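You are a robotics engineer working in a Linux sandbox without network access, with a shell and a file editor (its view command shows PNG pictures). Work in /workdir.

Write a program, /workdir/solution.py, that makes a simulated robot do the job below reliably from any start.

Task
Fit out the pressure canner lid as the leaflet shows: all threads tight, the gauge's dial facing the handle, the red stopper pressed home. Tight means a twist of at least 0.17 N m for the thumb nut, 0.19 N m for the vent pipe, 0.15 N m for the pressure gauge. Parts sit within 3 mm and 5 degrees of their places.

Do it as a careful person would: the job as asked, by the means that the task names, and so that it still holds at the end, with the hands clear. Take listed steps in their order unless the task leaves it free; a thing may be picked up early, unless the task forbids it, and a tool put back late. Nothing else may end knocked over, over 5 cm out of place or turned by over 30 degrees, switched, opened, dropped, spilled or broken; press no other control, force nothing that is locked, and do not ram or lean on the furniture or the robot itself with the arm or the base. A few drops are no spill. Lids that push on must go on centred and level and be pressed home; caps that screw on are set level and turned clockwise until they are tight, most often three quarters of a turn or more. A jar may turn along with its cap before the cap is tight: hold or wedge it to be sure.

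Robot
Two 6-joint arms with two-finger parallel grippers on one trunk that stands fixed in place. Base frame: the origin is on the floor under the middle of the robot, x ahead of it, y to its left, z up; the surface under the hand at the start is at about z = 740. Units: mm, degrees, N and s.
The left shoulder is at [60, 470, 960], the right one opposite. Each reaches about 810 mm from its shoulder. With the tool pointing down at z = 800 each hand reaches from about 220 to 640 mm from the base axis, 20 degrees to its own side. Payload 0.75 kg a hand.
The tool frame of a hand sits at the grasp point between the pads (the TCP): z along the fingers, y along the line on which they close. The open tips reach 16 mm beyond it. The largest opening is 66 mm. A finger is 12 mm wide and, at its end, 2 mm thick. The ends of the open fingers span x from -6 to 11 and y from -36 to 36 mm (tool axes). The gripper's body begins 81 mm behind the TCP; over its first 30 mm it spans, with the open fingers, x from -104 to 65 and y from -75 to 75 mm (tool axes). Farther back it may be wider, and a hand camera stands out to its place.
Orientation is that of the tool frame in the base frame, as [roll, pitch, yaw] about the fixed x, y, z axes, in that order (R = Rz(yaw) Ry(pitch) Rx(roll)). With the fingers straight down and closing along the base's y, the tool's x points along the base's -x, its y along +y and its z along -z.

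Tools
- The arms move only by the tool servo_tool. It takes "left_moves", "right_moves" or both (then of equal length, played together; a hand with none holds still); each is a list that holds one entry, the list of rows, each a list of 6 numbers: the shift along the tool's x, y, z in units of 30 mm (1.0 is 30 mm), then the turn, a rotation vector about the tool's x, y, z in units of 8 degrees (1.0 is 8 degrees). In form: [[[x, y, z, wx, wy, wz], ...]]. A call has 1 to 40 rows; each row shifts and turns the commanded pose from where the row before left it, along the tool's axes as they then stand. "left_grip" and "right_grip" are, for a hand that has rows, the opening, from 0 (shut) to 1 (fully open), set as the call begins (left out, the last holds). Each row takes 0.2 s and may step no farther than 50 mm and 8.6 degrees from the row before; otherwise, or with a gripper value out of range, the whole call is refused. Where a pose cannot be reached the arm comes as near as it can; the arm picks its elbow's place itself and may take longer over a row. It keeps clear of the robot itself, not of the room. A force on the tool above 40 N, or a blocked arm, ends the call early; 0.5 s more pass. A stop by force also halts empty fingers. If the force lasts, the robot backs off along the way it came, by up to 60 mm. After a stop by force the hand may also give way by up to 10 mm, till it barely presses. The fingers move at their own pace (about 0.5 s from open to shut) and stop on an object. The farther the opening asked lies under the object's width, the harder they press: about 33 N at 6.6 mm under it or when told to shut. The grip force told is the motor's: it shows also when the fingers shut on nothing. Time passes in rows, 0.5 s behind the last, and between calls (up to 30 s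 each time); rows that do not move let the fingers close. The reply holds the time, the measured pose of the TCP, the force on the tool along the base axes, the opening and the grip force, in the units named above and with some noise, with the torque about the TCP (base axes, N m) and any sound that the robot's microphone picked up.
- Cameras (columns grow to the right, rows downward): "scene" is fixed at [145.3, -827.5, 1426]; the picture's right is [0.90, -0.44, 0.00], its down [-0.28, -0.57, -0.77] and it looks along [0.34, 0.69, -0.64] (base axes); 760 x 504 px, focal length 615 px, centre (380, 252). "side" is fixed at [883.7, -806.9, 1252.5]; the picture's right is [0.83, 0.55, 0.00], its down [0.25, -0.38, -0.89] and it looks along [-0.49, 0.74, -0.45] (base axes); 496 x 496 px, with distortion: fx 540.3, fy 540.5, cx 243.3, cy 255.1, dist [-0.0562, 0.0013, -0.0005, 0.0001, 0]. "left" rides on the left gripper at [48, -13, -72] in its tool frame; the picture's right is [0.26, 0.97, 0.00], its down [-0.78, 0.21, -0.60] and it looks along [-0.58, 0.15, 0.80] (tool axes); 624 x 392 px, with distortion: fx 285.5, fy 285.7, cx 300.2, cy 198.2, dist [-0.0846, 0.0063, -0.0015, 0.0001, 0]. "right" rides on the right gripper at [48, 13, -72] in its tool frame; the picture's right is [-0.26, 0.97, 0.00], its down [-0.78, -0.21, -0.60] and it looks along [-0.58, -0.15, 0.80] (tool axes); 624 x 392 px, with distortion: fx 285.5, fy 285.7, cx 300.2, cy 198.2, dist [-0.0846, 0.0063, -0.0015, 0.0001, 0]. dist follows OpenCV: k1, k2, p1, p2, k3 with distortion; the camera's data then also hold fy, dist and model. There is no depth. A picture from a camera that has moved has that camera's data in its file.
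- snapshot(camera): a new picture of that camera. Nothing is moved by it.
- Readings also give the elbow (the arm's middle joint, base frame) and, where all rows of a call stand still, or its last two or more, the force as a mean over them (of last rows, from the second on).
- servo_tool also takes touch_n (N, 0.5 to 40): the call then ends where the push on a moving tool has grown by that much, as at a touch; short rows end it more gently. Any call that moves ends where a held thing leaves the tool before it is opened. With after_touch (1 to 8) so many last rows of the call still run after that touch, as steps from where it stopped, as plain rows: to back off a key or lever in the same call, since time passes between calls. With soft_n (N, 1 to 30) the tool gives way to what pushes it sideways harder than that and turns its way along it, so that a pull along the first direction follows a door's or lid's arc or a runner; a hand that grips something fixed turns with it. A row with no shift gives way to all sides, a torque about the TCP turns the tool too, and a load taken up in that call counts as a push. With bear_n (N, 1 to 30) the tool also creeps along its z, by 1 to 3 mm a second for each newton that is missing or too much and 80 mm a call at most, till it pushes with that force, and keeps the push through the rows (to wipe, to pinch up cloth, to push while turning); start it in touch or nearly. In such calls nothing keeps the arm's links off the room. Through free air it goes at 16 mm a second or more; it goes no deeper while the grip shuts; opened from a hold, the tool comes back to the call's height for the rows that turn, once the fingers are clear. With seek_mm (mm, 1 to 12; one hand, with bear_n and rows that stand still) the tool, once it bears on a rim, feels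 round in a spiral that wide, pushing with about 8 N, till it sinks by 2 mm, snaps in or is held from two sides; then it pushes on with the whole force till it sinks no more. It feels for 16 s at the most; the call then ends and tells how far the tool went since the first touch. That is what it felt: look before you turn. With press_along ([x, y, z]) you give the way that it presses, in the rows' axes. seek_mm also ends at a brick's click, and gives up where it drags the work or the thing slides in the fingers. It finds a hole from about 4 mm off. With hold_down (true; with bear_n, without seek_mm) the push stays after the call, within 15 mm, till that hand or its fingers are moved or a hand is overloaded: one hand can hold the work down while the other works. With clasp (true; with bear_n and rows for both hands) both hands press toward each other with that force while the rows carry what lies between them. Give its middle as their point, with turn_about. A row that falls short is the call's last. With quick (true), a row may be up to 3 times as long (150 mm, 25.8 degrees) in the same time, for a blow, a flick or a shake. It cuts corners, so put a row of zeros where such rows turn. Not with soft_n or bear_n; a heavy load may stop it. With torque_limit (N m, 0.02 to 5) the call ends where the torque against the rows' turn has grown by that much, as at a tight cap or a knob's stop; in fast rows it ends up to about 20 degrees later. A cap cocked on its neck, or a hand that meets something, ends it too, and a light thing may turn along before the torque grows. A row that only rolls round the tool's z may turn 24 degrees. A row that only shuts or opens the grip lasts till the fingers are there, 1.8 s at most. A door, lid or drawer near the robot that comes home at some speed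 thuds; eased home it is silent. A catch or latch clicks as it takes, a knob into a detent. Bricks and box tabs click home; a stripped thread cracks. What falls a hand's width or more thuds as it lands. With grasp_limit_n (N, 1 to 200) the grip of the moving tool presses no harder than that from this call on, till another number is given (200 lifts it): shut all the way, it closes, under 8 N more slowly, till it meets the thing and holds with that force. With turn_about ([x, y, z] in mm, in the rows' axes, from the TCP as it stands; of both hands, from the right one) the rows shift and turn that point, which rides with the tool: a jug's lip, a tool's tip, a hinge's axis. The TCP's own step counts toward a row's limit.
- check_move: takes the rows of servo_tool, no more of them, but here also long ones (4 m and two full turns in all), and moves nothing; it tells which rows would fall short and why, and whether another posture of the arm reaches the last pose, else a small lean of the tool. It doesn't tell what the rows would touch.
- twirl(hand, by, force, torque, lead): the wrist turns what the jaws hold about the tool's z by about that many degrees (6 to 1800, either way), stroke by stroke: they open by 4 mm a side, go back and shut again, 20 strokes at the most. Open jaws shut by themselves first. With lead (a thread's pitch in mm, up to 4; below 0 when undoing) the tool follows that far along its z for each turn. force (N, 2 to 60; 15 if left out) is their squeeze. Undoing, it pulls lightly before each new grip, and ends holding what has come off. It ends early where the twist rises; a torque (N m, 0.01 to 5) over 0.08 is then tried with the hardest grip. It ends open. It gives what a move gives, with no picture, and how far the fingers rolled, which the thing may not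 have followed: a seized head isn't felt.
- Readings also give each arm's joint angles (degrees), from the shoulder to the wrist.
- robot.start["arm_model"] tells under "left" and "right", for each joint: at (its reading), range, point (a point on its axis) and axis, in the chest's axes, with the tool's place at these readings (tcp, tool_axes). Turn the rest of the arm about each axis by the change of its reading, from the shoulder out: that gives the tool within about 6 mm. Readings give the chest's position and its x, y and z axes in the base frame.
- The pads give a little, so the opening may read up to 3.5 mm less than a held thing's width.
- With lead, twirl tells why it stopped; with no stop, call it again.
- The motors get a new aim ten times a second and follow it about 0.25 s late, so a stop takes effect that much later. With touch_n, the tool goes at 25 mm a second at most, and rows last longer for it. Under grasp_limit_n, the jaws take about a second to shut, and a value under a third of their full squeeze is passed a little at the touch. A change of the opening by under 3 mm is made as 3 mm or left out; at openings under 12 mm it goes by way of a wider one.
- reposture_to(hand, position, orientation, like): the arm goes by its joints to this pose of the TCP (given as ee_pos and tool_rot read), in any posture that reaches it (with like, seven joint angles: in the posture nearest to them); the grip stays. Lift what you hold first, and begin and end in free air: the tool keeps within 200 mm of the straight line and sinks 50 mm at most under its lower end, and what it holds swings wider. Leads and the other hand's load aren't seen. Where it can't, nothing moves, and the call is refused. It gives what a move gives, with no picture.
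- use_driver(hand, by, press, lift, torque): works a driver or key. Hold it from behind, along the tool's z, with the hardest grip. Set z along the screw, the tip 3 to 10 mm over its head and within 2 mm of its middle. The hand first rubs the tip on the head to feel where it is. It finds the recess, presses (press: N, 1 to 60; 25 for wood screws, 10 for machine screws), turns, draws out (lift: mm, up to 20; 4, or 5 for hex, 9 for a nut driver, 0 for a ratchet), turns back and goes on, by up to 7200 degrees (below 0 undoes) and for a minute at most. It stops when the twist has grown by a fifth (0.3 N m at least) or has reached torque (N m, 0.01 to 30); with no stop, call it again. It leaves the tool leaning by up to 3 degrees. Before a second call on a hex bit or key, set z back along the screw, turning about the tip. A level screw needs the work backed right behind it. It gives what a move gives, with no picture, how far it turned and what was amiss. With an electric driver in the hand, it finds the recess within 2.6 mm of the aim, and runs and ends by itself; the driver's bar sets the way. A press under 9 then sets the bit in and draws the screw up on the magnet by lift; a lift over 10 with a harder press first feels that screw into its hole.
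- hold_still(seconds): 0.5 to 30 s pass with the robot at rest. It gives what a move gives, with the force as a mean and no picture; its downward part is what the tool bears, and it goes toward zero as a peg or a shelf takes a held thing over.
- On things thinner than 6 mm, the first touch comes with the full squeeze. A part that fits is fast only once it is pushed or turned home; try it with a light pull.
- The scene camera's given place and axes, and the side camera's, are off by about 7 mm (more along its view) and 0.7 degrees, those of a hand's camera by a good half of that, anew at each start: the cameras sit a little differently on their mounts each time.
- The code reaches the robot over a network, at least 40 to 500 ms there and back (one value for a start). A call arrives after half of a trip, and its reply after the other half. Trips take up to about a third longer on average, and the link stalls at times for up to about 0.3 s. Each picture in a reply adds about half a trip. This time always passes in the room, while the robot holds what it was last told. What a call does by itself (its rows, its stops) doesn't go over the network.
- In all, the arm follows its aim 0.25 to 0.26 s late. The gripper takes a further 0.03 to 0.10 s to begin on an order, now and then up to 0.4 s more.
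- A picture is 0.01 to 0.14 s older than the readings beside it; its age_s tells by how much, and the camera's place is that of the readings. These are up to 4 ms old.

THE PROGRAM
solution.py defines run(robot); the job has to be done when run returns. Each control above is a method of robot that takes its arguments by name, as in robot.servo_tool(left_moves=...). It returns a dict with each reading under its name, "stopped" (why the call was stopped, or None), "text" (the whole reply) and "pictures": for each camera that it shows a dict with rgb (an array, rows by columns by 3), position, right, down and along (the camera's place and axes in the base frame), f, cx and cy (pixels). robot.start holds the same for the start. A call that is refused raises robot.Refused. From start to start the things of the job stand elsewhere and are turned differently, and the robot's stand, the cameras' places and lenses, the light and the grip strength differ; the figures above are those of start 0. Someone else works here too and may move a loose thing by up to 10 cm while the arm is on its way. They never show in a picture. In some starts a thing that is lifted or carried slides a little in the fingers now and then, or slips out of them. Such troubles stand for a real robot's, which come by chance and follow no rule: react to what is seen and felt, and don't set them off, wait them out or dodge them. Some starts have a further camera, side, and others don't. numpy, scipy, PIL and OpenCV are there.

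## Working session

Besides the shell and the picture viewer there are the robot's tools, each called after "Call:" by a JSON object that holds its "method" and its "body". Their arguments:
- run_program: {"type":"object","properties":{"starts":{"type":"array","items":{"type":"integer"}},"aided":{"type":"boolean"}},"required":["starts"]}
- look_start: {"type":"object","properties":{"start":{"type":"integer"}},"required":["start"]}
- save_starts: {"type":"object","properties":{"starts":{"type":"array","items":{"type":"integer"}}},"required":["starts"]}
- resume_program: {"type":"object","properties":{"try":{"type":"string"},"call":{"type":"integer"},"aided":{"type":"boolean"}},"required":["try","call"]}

Start 0 reads:
clock: 0.0
left_ee_pos: [264.1, 116.9, 1089.2]
left_tool_rot: [179.4, -0.5, 179.8]
left_ft_force: [-0.5, -0.6, -0.7]
left_ft_torque: [-0.01, -0.02, -0.03]
left_grip_width: 66.0
left_finger_force: 0.0
left_joint angles: [59.9, 10.7, 0.0, 70.6, 0.2, 99.5, 59.7]
left_elbow: [116.9, 370.9, 1244.0]
right_ee_pos: [327.3, -130.9, 1033.4]
right_tool_rot: [-179.3, -0.6, -179.8]
right_ft_force: [-0.4, -0.3, -0.1]
right_ft_torque: [-0.01, 0.02, -0.01]
right_grip_width: 66.0
right_finger_force: 0.0
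right_joint angles: [51.7, 14.9, 0.0, 75.3, 0.0, 90.7, 51.5]
right_elbow: [144.0, -364.0, 1235.0]
chest position: [0.1, 0.0, 960.0]
chest axes: [[1.0, 0.0, 0.0], [0.0, 1.0, 0.0], [0.0, 0.0, 1.0]]
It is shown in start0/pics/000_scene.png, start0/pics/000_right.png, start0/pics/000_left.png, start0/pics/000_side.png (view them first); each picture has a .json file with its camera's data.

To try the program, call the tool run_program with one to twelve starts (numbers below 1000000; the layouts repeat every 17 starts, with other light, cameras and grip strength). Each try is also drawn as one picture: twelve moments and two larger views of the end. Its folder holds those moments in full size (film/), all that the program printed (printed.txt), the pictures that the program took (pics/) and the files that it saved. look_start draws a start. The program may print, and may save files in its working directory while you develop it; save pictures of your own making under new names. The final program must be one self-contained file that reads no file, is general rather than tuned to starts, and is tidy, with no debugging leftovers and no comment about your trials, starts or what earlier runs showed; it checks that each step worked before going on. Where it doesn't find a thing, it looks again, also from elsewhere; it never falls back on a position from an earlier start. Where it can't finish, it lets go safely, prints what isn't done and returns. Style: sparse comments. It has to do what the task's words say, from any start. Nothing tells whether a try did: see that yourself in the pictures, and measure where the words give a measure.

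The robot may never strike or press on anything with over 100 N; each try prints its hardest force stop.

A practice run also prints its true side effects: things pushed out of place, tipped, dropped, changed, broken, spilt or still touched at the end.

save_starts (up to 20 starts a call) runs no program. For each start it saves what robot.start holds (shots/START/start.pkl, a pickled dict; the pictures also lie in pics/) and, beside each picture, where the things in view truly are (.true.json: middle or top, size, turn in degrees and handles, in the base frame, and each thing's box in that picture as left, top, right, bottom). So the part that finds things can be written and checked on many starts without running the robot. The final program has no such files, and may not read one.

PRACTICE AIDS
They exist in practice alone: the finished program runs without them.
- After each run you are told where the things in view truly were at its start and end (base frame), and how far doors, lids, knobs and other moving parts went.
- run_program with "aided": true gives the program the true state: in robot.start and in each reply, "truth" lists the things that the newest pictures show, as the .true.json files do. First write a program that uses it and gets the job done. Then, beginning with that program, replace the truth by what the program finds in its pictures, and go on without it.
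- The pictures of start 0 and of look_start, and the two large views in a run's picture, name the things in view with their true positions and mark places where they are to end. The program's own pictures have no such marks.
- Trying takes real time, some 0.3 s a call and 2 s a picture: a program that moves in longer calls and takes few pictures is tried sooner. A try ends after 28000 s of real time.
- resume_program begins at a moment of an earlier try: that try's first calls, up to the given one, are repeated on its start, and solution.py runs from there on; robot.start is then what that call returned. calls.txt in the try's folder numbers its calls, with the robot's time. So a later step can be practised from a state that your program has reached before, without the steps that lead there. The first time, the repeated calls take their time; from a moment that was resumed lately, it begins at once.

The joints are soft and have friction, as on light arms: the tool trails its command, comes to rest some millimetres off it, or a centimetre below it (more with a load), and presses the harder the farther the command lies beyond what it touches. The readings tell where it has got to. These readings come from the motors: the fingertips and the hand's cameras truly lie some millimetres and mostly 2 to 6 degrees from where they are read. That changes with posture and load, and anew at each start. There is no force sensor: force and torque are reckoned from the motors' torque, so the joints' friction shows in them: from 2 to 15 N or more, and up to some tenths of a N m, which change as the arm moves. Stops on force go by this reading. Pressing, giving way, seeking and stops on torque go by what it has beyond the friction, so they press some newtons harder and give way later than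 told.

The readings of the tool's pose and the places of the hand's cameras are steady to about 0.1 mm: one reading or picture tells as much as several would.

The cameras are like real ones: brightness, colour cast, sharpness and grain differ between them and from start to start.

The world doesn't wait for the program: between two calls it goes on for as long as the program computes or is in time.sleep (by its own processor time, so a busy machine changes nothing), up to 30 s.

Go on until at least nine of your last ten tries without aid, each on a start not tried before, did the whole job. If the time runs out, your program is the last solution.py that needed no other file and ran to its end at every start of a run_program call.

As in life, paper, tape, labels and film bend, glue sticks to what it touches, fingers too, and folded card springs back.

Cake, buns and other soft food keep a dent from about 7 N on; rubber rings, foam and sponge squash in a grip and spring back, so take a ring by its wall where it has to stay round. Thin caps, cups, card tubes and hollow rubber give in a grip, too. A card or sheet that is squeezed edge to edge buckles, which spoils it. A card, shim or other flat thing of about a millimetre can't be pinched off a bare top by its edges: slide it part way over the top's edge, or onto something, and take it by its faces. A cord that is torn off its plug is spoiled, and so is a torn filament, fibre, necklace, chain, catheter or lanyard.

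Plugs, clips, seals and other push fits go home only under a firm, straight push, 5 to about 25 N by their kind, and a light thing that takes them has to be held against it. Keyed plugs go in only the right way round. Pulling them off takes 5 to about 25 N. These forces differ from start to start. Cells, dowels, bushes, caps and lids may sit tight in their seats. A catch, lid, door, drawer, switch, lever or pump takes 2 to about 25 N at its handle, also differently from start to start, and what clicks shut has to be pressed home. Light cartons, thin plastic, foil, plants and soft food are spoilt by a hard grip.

```bash
cd /workdir; ls -laR . | head -50; cat start0/pics/*.json; nproc; free -g; python3 -V; pip list 2>/dev/null
```

```text
.:
total 16
drwxr-xr-x  4 agent agent 4096 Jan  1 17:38 .
drwxr-xr-x 22 root  root  4096 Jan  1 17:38 ..
drwxr-xr-x  2 agent agent 4096 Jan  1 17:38 pics
drwxr-xr-x  3 agent agent 4096 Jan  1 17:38 start0

./pics:
total 8
drwxr-xr-x 2 agent agent 4096 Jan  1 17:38 .
drwxr-xr-x 4 agent agent 4096 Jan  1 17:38 ..

./start0:
total 12
drwxr-xr-x 3 agent agent 4096 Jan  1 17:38 .
drwxr-xr-x 4 agent agent 4096 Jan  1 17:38 ..
drwxr-xr-x 2 agent agent 4096 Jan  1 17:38 pics

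./start0/pics:
total 1724
drwxr-xr-x 2 agent agent   4096 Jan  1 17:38 .
drwxr-xr-x 3 agent agent   4096 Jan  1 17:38 ..
-rw-r--r-- 1 agent agent    275 Jan  1  1970 000_left.json
-rw-r--r-- 1 agent agent 333133 Jan  1  1970 000_left.png
-rw-r--r-- 1 agent agent    278 Jan  1  1970 000_right.json
-rw-r--r-- 1 agent agent 344851 Jan  1  1970 000_right.png
-rw-r--r-- 1 agent agent    197 Jan  1  1970 000_scene.json
-rw-r--r-- 1 agent agent 637859 Jan  1  1970 000_scene.png
-rw-r--r-- 1 agent agent    273 Jan  1  1970 000_side.json
-rw-r--r-- 1 agent agent 415591 Jan  1  1970 000_side.png
{"position": [217.4, 104.0, 1162.4], "right": [-0.2528, 0.9674, 0.0128], "down": [0.7822, 0.1966, 0.5911], "along": [0.5694, 0.1595, -0.8065], "f": 285.5, "cx": 300.2, "cy": 198.2, "fy": 285.7, "dist": [-0.0846, 0.0063, -0.0015, 0.0001, 0], "model": "radial", "age_s": 0.051}{"position": [279.9, -118.1, 1106.1], "right": [0.2528, 0.9674, -0.0142], "down": [0.7828, -0.1959, 0.5907], "along": [0.5687, -0.1605, -0.8067], "f": 285.5, "cx": 300.2, "cy": 198.2, "fy": 285.7, "dist": [-0.0846, 0.0063, -0.0015, 0.0001, 0], "model": "radial", "age_s": 0.039}{"position": [145.3, -827.5, 1426.0], "right": [0.8997, -0.4365, 0.0], "down": [-0.2789, -0.5748, -0.7693], "along": [0.3358, 0.6921, -0.6389], "f": 614.9, "cx": 380.0, "cy": 252.0, "age_s": 0.052}{"position": [883.7, -806.9, 1252.5], "right": [0.8324, 0.5542, 0.0], "down": [0.25, -0.3755, -0.8924], "along": [-0.4946, 0.7429, -0.4512], "f": 540.3, "cx": 243.3, "cy": 255.1, "fy": 540.5, "dist": [-0.0562, 0.0013, -0.0005, 0.0001, 0], "model": "radial", "age_s": 0.036}2
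               total        used        free      shared  buff/cache   available
Mem:               3           0           3           0           0           3
Swap:              0           0           0
Python 3.13.15
```

View /workdir/start0/pics/000_scene.png

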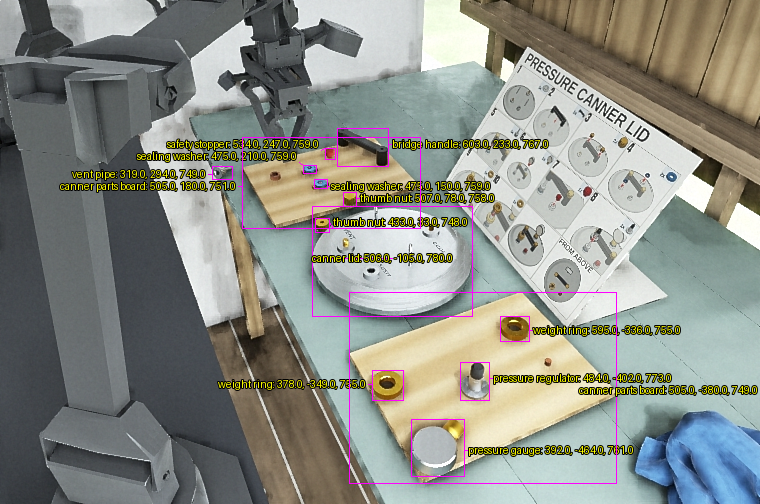

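View /workdir/start0/pics/000_right.png

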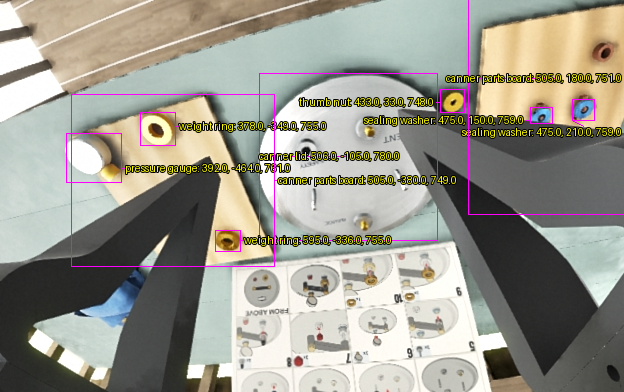

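View /workdir/start0/pics/000_left.png

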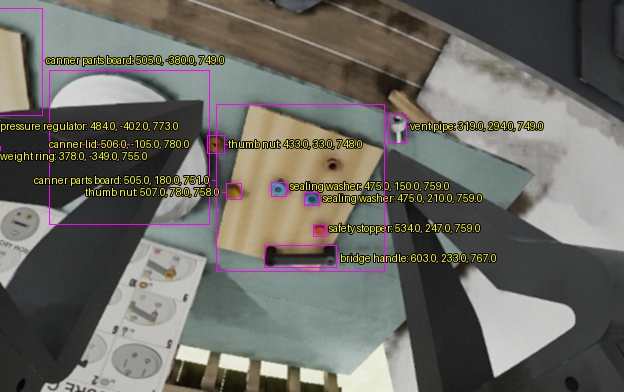

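View /workdir/start0/pics/000_side.png

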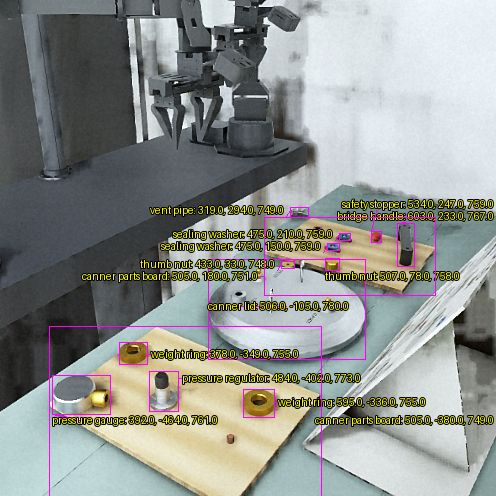

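Call:
{"method": "save_starts", "body": {"starts": [0,1,2,3,4,5,6,7,8,9,10,11,12,13,14,15,16]}}

```text
shots/0: start.pkl, pics/000_scene.true.json, pics/000_right.true.json, pics/000_left.true.json, pics/000_side.true.json
shots/1: start.pkl, pics/000_scene.true.json, pics/000_right.true.json, pics/000_left.true.json, pics/000_side.true.json
shots/2: start.pkl, pics/000_scene.true.json, pics/000_right.true.json, pics/000_left.true.json, pics/000_side.true.json
shots/3: start.pkl, pics/000_scene.true.json, pics/000_right.true.json, pics/000_left.true.json, pics/000_side.true.json
shots/4: start.pkl, pics/000_scene.true.json, pics/000_right.true.json, pics/000_left.true.json, pics/000_side.true.json
shots/5: start.pkl, pics/000_scene.true.json, pics/000_right.true.json, pics/000_left.true.json, pics/000_side.true.json
shots/6: start.pkl, pics/000_scene.true.json, pics/000_right.true.json, pics/000_left.true.json, pics/000_side.true.json
shots/7: start.pkl, pics/000_scene.true.json, pics/000_right.true.json, pics/000_left.true.json, pics/000_side.true.json
shots/8: start.pkl, pics/000_scene.true.json, pics/000_right.true.json, pics/000_left.true.json, pics/000_side.true.json
shots/9: start.pkl, pics/000_scene.true.json, pics/000_right.true.json, pics/000_left.true.json, pics/000_side.true.json
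shots/10: start.pkl, pics/000_scene.true.json, pics/000_right.true.json, pics/000_left.true.json, pics/000_side.true.json
shots/11: start.pkl, pics/000_scene.true.json, pics/000_right.true.json, pics/000_left.true.json, pics/000_side.true.json
shots/12: start.pkl, pics/000_scene.true.json, pics/000_right.true.json, pics/000_left.true.json, pics/000_side.true.json
shots/13: start.pkl, pics/000_scene.true.json, pics/000_right.true.json, pics/000_left.true.json, pics/000_side.true.json
shots/14: start.pkl, pics/000_scene.true.json, pics/000_right.true.json, pics/000_left.true.json, pics/000_side.true.json
shots/15: start.pkl, pics/000_scene.true.json, pics/000_right.true.json, pics/000_left.true.json, pics/000_side.true.json
shots/16: start.pkl, pics/000_scene.true.json, pics/000_right.true.json, pics/000_left.true.json, pics/000_side.true.json
```

```bash
cd /workdir; ls -R shots/0; cat shots/0/pics/000_scene.true.json; echo; python3 -c "
import pickle
d=pickle.load(open('shots/0/start.pkl','rb'))
for k,v in d.items():
    if k=='pictures':
        for c,p in v.items(): print(c,{a:(b.shape if hasattr(b,'shape') and b.ndim>1 else b) for a,b in p.items()})
    else: print(k,repr(v))
"; python3 -c "
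import numpy,scipy,cv2,PIL;print(numpy.__version__,scipy.__version__,cv2.__version__,PIL.__version__)"; python3 -c "import matplotlib"; python3 -c "import torch"; python3 -c "import sklearn"; which gcc g++ cc
```

```text
shots/0:
pics
start.pkl

shots/0/pics:
000_left.json
000_left.png
000_left.true.json
000_right.json
000_right.png
000_right.true.json
000_scene.json
000_scene.png
000_scene.true.json
000_side.json
000_side.png
000_side.true.json
{"time_s": 0.0, "things": [{"name": "canner lid", "centre": [506.0, -105.0, 780.0], "size": [270.0, 270.0, 80.0], "yaw": -87.0, "tilt": 0, "foot_top_z": [740.0, 820.0], "box": [312, 206, 472, 316]}, {"name": "bridge handle", "centre": [603.0, 233.0, 767.0], "size": [140.0, 24.0, 34.0], "yaw": -69.0, "tilt": 0, "foot_top_z": [750.0, 784.0], "box": [337, 128, 388, 166]}, {"name": "sealing washer", "centre": [475.0, 210.0, 759.0], "size": [25.0, 25.0, 4.0], "yaw": -90.0, "tilt": 0, "foot_top_z": [757.0, 761.0], "box": [303, 165, 316, 173]}, {"name": "sealing washer", "centre": [475.0, 150.0, 759.0], "size": [25.0, 25.0, 4.0], "yaw": -90.0, "tilt": 0, "foot_top_z": [757.0, 761.0], "box": [314, 179, 327, 188]}, {"name": "pressure regulator", "centre": [484.0, -402.0, 773.0], "size": [38.0, 38.0, 46.0], "yaw": 86.0, "tilt": 0, "foot_top_z": [750.0, 796.0], "box": [460, 362, 489, 400]}, {"name": "weight ring", "centre": [378.0, -349.0, 755.0], "size": [42.0, 42.0, 10.0], "yaw": 147.0, "tilt": 0, "foot_top_z": [750.0, 760.0], "box": [372, 370, 403, 400]}, {"name": "weight ring", "centre": [595.0, -336.0, 755.0], "size": [42.0, 42.0, 10.0], "yaw": -7.0, "tilt": 0, "foot_top_z": [750.0, 760.0], "box": [500, 316, 529, 341]}, {"name": "thumb nut", "centre": [507.0, 78.0, 758.0], "size": [25.0, 25.0, 16.0], "yaw": -60.0, "tilt": 0, "foot_top_z":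 [750.0, 766.0], "box": [343, 192, 356, 206]}, {"name": "thumb nut", "centre": [433.0, 33.0, 748.0], "size": [25.0, 25.0, 16.0], "yaw": -170.0, "tilt": 180, "foot_top_z": [740.0, 756.0], "box": [315, 218, 329, 232]}, {"name": "vent pipe", "centre": [319.0, 294.0, 749.0], "size": [25.0, 25.0, 44.0], "yaw": -63.0, "tilt": 105, "foot_top_z": [727.0, 772.0], "box": [212, 166, 232, 179]}, {"name": "pressure gauge", "centre": [392.0, -464.0, 761.0], "size": [56.0, 23.0, 74.0], "yaw": -67.0, "tilt": 90, "foot_top_z": [749.0, 773.0], "box": [411, 419, 464, 476]}, {"name": "safety stopper", "centre": [534.0, 247.0, 759.0], "size": [21.0, 21.0, 18.0], "yaw": -128.0, "tilt": 0, "foot_top_z": [750.0, 768.0], "box": [325, 148, 335, 159]}, {"name": "canner parts board", "centre": [505.0, -380.0, 749.0], "size": [220.0, 300.0, 19.0], "yaw": -90.0, "tilt": 0, "foot_top_z": [740.0, 759.0], "box": [349, 292, 616, 483]}, {"name": "canner parts board", "centre": [505.0, 180.0, 751.0], "size": [220.0, 300.0, 22.0], "yaw": -90.0, "tilt": 0, "foot_top_z": [740.0, 761.0], "box": [242, 137, 420, 228]}]}
stopped None
text 'clock: 0.0\nleft_ee_pos: [264.1, 116.9, 1089.2]\nleft_tool_rot: [179.4, -0.5, 179.8]\nleft_ft_force: [-0.5, -0.6, -0.7]\nleft_ft_torque: [-0.01, -0.02, -0.03]\nleft_grip_width: 66.0\nleft_finger_force: 0.0\nleft_joint angles: [59.9, 10.7, 0.0, 70.6, 0.2, 99.5, 59.7]\nleft_elbow: [116.9, 370.9, 1244.0]\nright_ee_pos: [327.3, -130.9, 1033.4]\nright_tool_rot: [-179.3, -0.6, -179.8]\nright_ft_force: [-0.4, -0.3, -0.1]\nright_ft_torque: [-0.01, 0.02, -0.01]\nright_grip_width: 66.0\nright_finger_force: 0.0\nright_joint angles: [51.7, 14.9, 0.0, 75.3, 0.0, 90.7, 51.5]\nright_elbow: [144.0, -364.0, 1235.0]\nchest position: [0.1, 0.0, 960.0]\nchest axes: [[1.0, 0.0, 0.0], [0.0, 1.0, 0.0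], [0.0, 0.0, 1.0]]'
clock 0.0
left_ee_pos [264.1, 116.9, 1089.2]
left_tool_rot [179.4, -0.5, 179.8]
left_ft_force [-0.5, -0.6, -0.7]
left_ft_torque [-0.01, -0.02, -0.03]
left_grip_width 66.0
left_finger_force 0.0
left_joint angles [59.9, 10.7, 0.0, 70.6, 0.2, 99.5, 59.7]
left_elbow [116.9, 370.9, 1244.0]
right_ee_pos [327.3, -130.9, 1033.4]
right_tool_rot [-179.3, -0.6, -179.8]
right_ft_force [-0.4, -0.3, -0.1]
right_ft_torque [-0.01, 0.02, -0.01]
right_grip_width 66.0
right_finger_force 0.0
right_joint angles [51.7, 14.9, 0.0, 75.3, 0.0, 90.7, 51.5]
right_elbow [144.0, -364.0, 1235.0]
chest position [0.1, 0.0, 960.0]
chest axes [[1.0, 0.0, 0.0], [0.0, 1.0, 0.0], [0.0, 0.0, 1.0]]
scene {'position': array([ 145.3, -827.5, 1426. ]), 'right': array([ 0.8997, -0.4365,  0.    ]), 'down': array([-0.2789, -0.5748, -0.7693]), 'along': array([ 0.3358,  0.6921, -0.6389]), 'f': 614.9, 'cx': 380.0, 'cy': 252.0, 'age_s': 0.052, 'rgb': (504, 760, 3)}
right {'position': array([ 279.9, -118.1, 1106.1]), 'right': array([ 0.2528,  0.9674, -0.0142]), 'down': array([ 0.7828, -0.1959,  0.5907]), 'along': array([ 0.5687, -0.1605, -0.8067]), 'f': 285.5, 'cx': 300.2, 'cy': 198.2, 'fy': 285.7, 'dist': array([-0.0846,  0.0063, -0.0015,  0.0001,  0.    ]), 'model': 'radial', 'age_s': 0.039, 'rgb': (392, 624, 3)}
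left {'position': array([ 217.4,  104. , 1162.4]), 'right': array([-0.2528,  0.9674,  0.0128]), 'down': array([0.7822, 0.1966, 0.5911]), 'along': array([ 0.5694,  0.1595, -0.8065]), 'f': 285.5, 'cx': 300.2, 'cy': 198.2, 'fy': 285.7, 'dist': array([-0.0846,  0.0063, -0.0015,  0.0001,  0.    ]), 'model': 'radial', 'age_s': 0.051, 'rgb': (392, 624, 3)}
side {'position': array([ 883.7, -806.9, 1252.5]), 'right': array([0.8324, 0.5542, 0.    ]), 'down': array([ 0.25  , -0.3755, -0.8924]), 'along': array([-0.4946,  0.7429, -0.4512]), 'f': 540.3, 'cx': 243.3, 'cy': 255.1, 'fy': 540.5, 'dist': array([-0.0562,  0.0013, -0.0005,  0.0001,  0.    ]), 'model': 'radial', 'age_s': 0.036, 'rgb': (496, 496, 3)}
arm_model {'left': {'at': [59.87, 10.69, 0.0, 70.65, 0.18, 99.45, 59.66], 'range': [[-175.0, 175.0], [-104.0, 70.0], [0.0, 0.0], [2.0, 178.0], [-175.0, 175.0], [-105.0, 126.0], [-175.0, 175.0]], 'point': [[60.0, 470.0, -48.0], [60.0, 470.0, 0.0], [60.0, 470.0, 0.0], [117.3, 371.3, 283.8], [216.5, 200.3, 313.9], [266.1, 114.8, 328.9], [265.1, 115.8, 224.2]], 'axis': [[0.0, 0.0, -1.0], [0.8649, 0.5019, 0.0], [0.0, 0.0, 0.0], [0.8649, 0.5019, 0.0], [-0.4962, 0.8551, -0.1506], [0.8652, 0.5015, -0.0031], [0.0096, -0.0103, 0.9999]], 'slides': [False, False, False, False, False, False, False], 'tcp': [264.3, 116.8, 129.2], 'tool_axes': [[-1.0, 0.0034, 0.0088], [0.0035, 0.9999, 0.0103], [-0.0088, 0.0103, -0.9999]]}, 'right': {'at': [51.72, 14.94, 0.0, 75.3, 0.04, 90.69, 51.45], 'range': [[-175.0, 175.0], [-104.0, 70.0], [0.0, 0.0], [2.0, 178.0], [-175.0, 175.0], [-105.0, 126.0], [-175.0, 175.0]], 'point': [[60.0, -470.0, -48.1], [60.0, -470.0, 0.0], [60.0, -470.0, 0.0], [143.6, -364.1, 274.5], [267.5, -207.1, 273.7], [329.4, -128.6, 273.3], [328.3, -129.9, 168.5]], 'axis': [[0.0, 0.0, 1.0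], [-0.7849, 0.6196, 0.0], [0.0, 0.0, 0.0], [-0.7849, 0.6196, 0.0], [0.6196, 0.7849, -0.0041], [-0.7849, 0.6196, 0.0006], [-0.0105, -0.0123, -0.9999]], 'slides': [False, False, False, False, False, False, False], 'tcp': [327.4, -131.1, 73.6], 'tool_axes': [[-0.9999, -0.0038, 0.0098], [-0.0039, 0.9999, -0.0123], [-0.0097, -0.0123, -0.9999]]}}
2.3.5 1.16.1 4.12.0 12.3.0Traceback (most recent call last):
  File "<string>", line 1, in <module>
    import matplotlib
ModuleNotFoundError: No module named 'matplotlib'
Traceback (most recent call last):
  File "<string>", line 1, in <module>
    import torch
ModuleNotFoundError: No module named 'torch'
Traceback (most recent call last):
  File "<string>", line 1, in <module>
    import sklearn
ModuleNotFoundError: No module named 'sklearn'
which: no gcc in (/usr/local/sbin:/usr/local/bin:/usr/sbin:/usr/bin:/sbin:/bin)
which: no g++ in (/usr/local/sbin:/usr/local/bin:/usr/sbin:/usr/bin:/sbin:/bin)
which: no cc in (/usr/local/sbin:/usr/local/bin:/usr/sbin:/usr/bin:/sbin:/bin)
```

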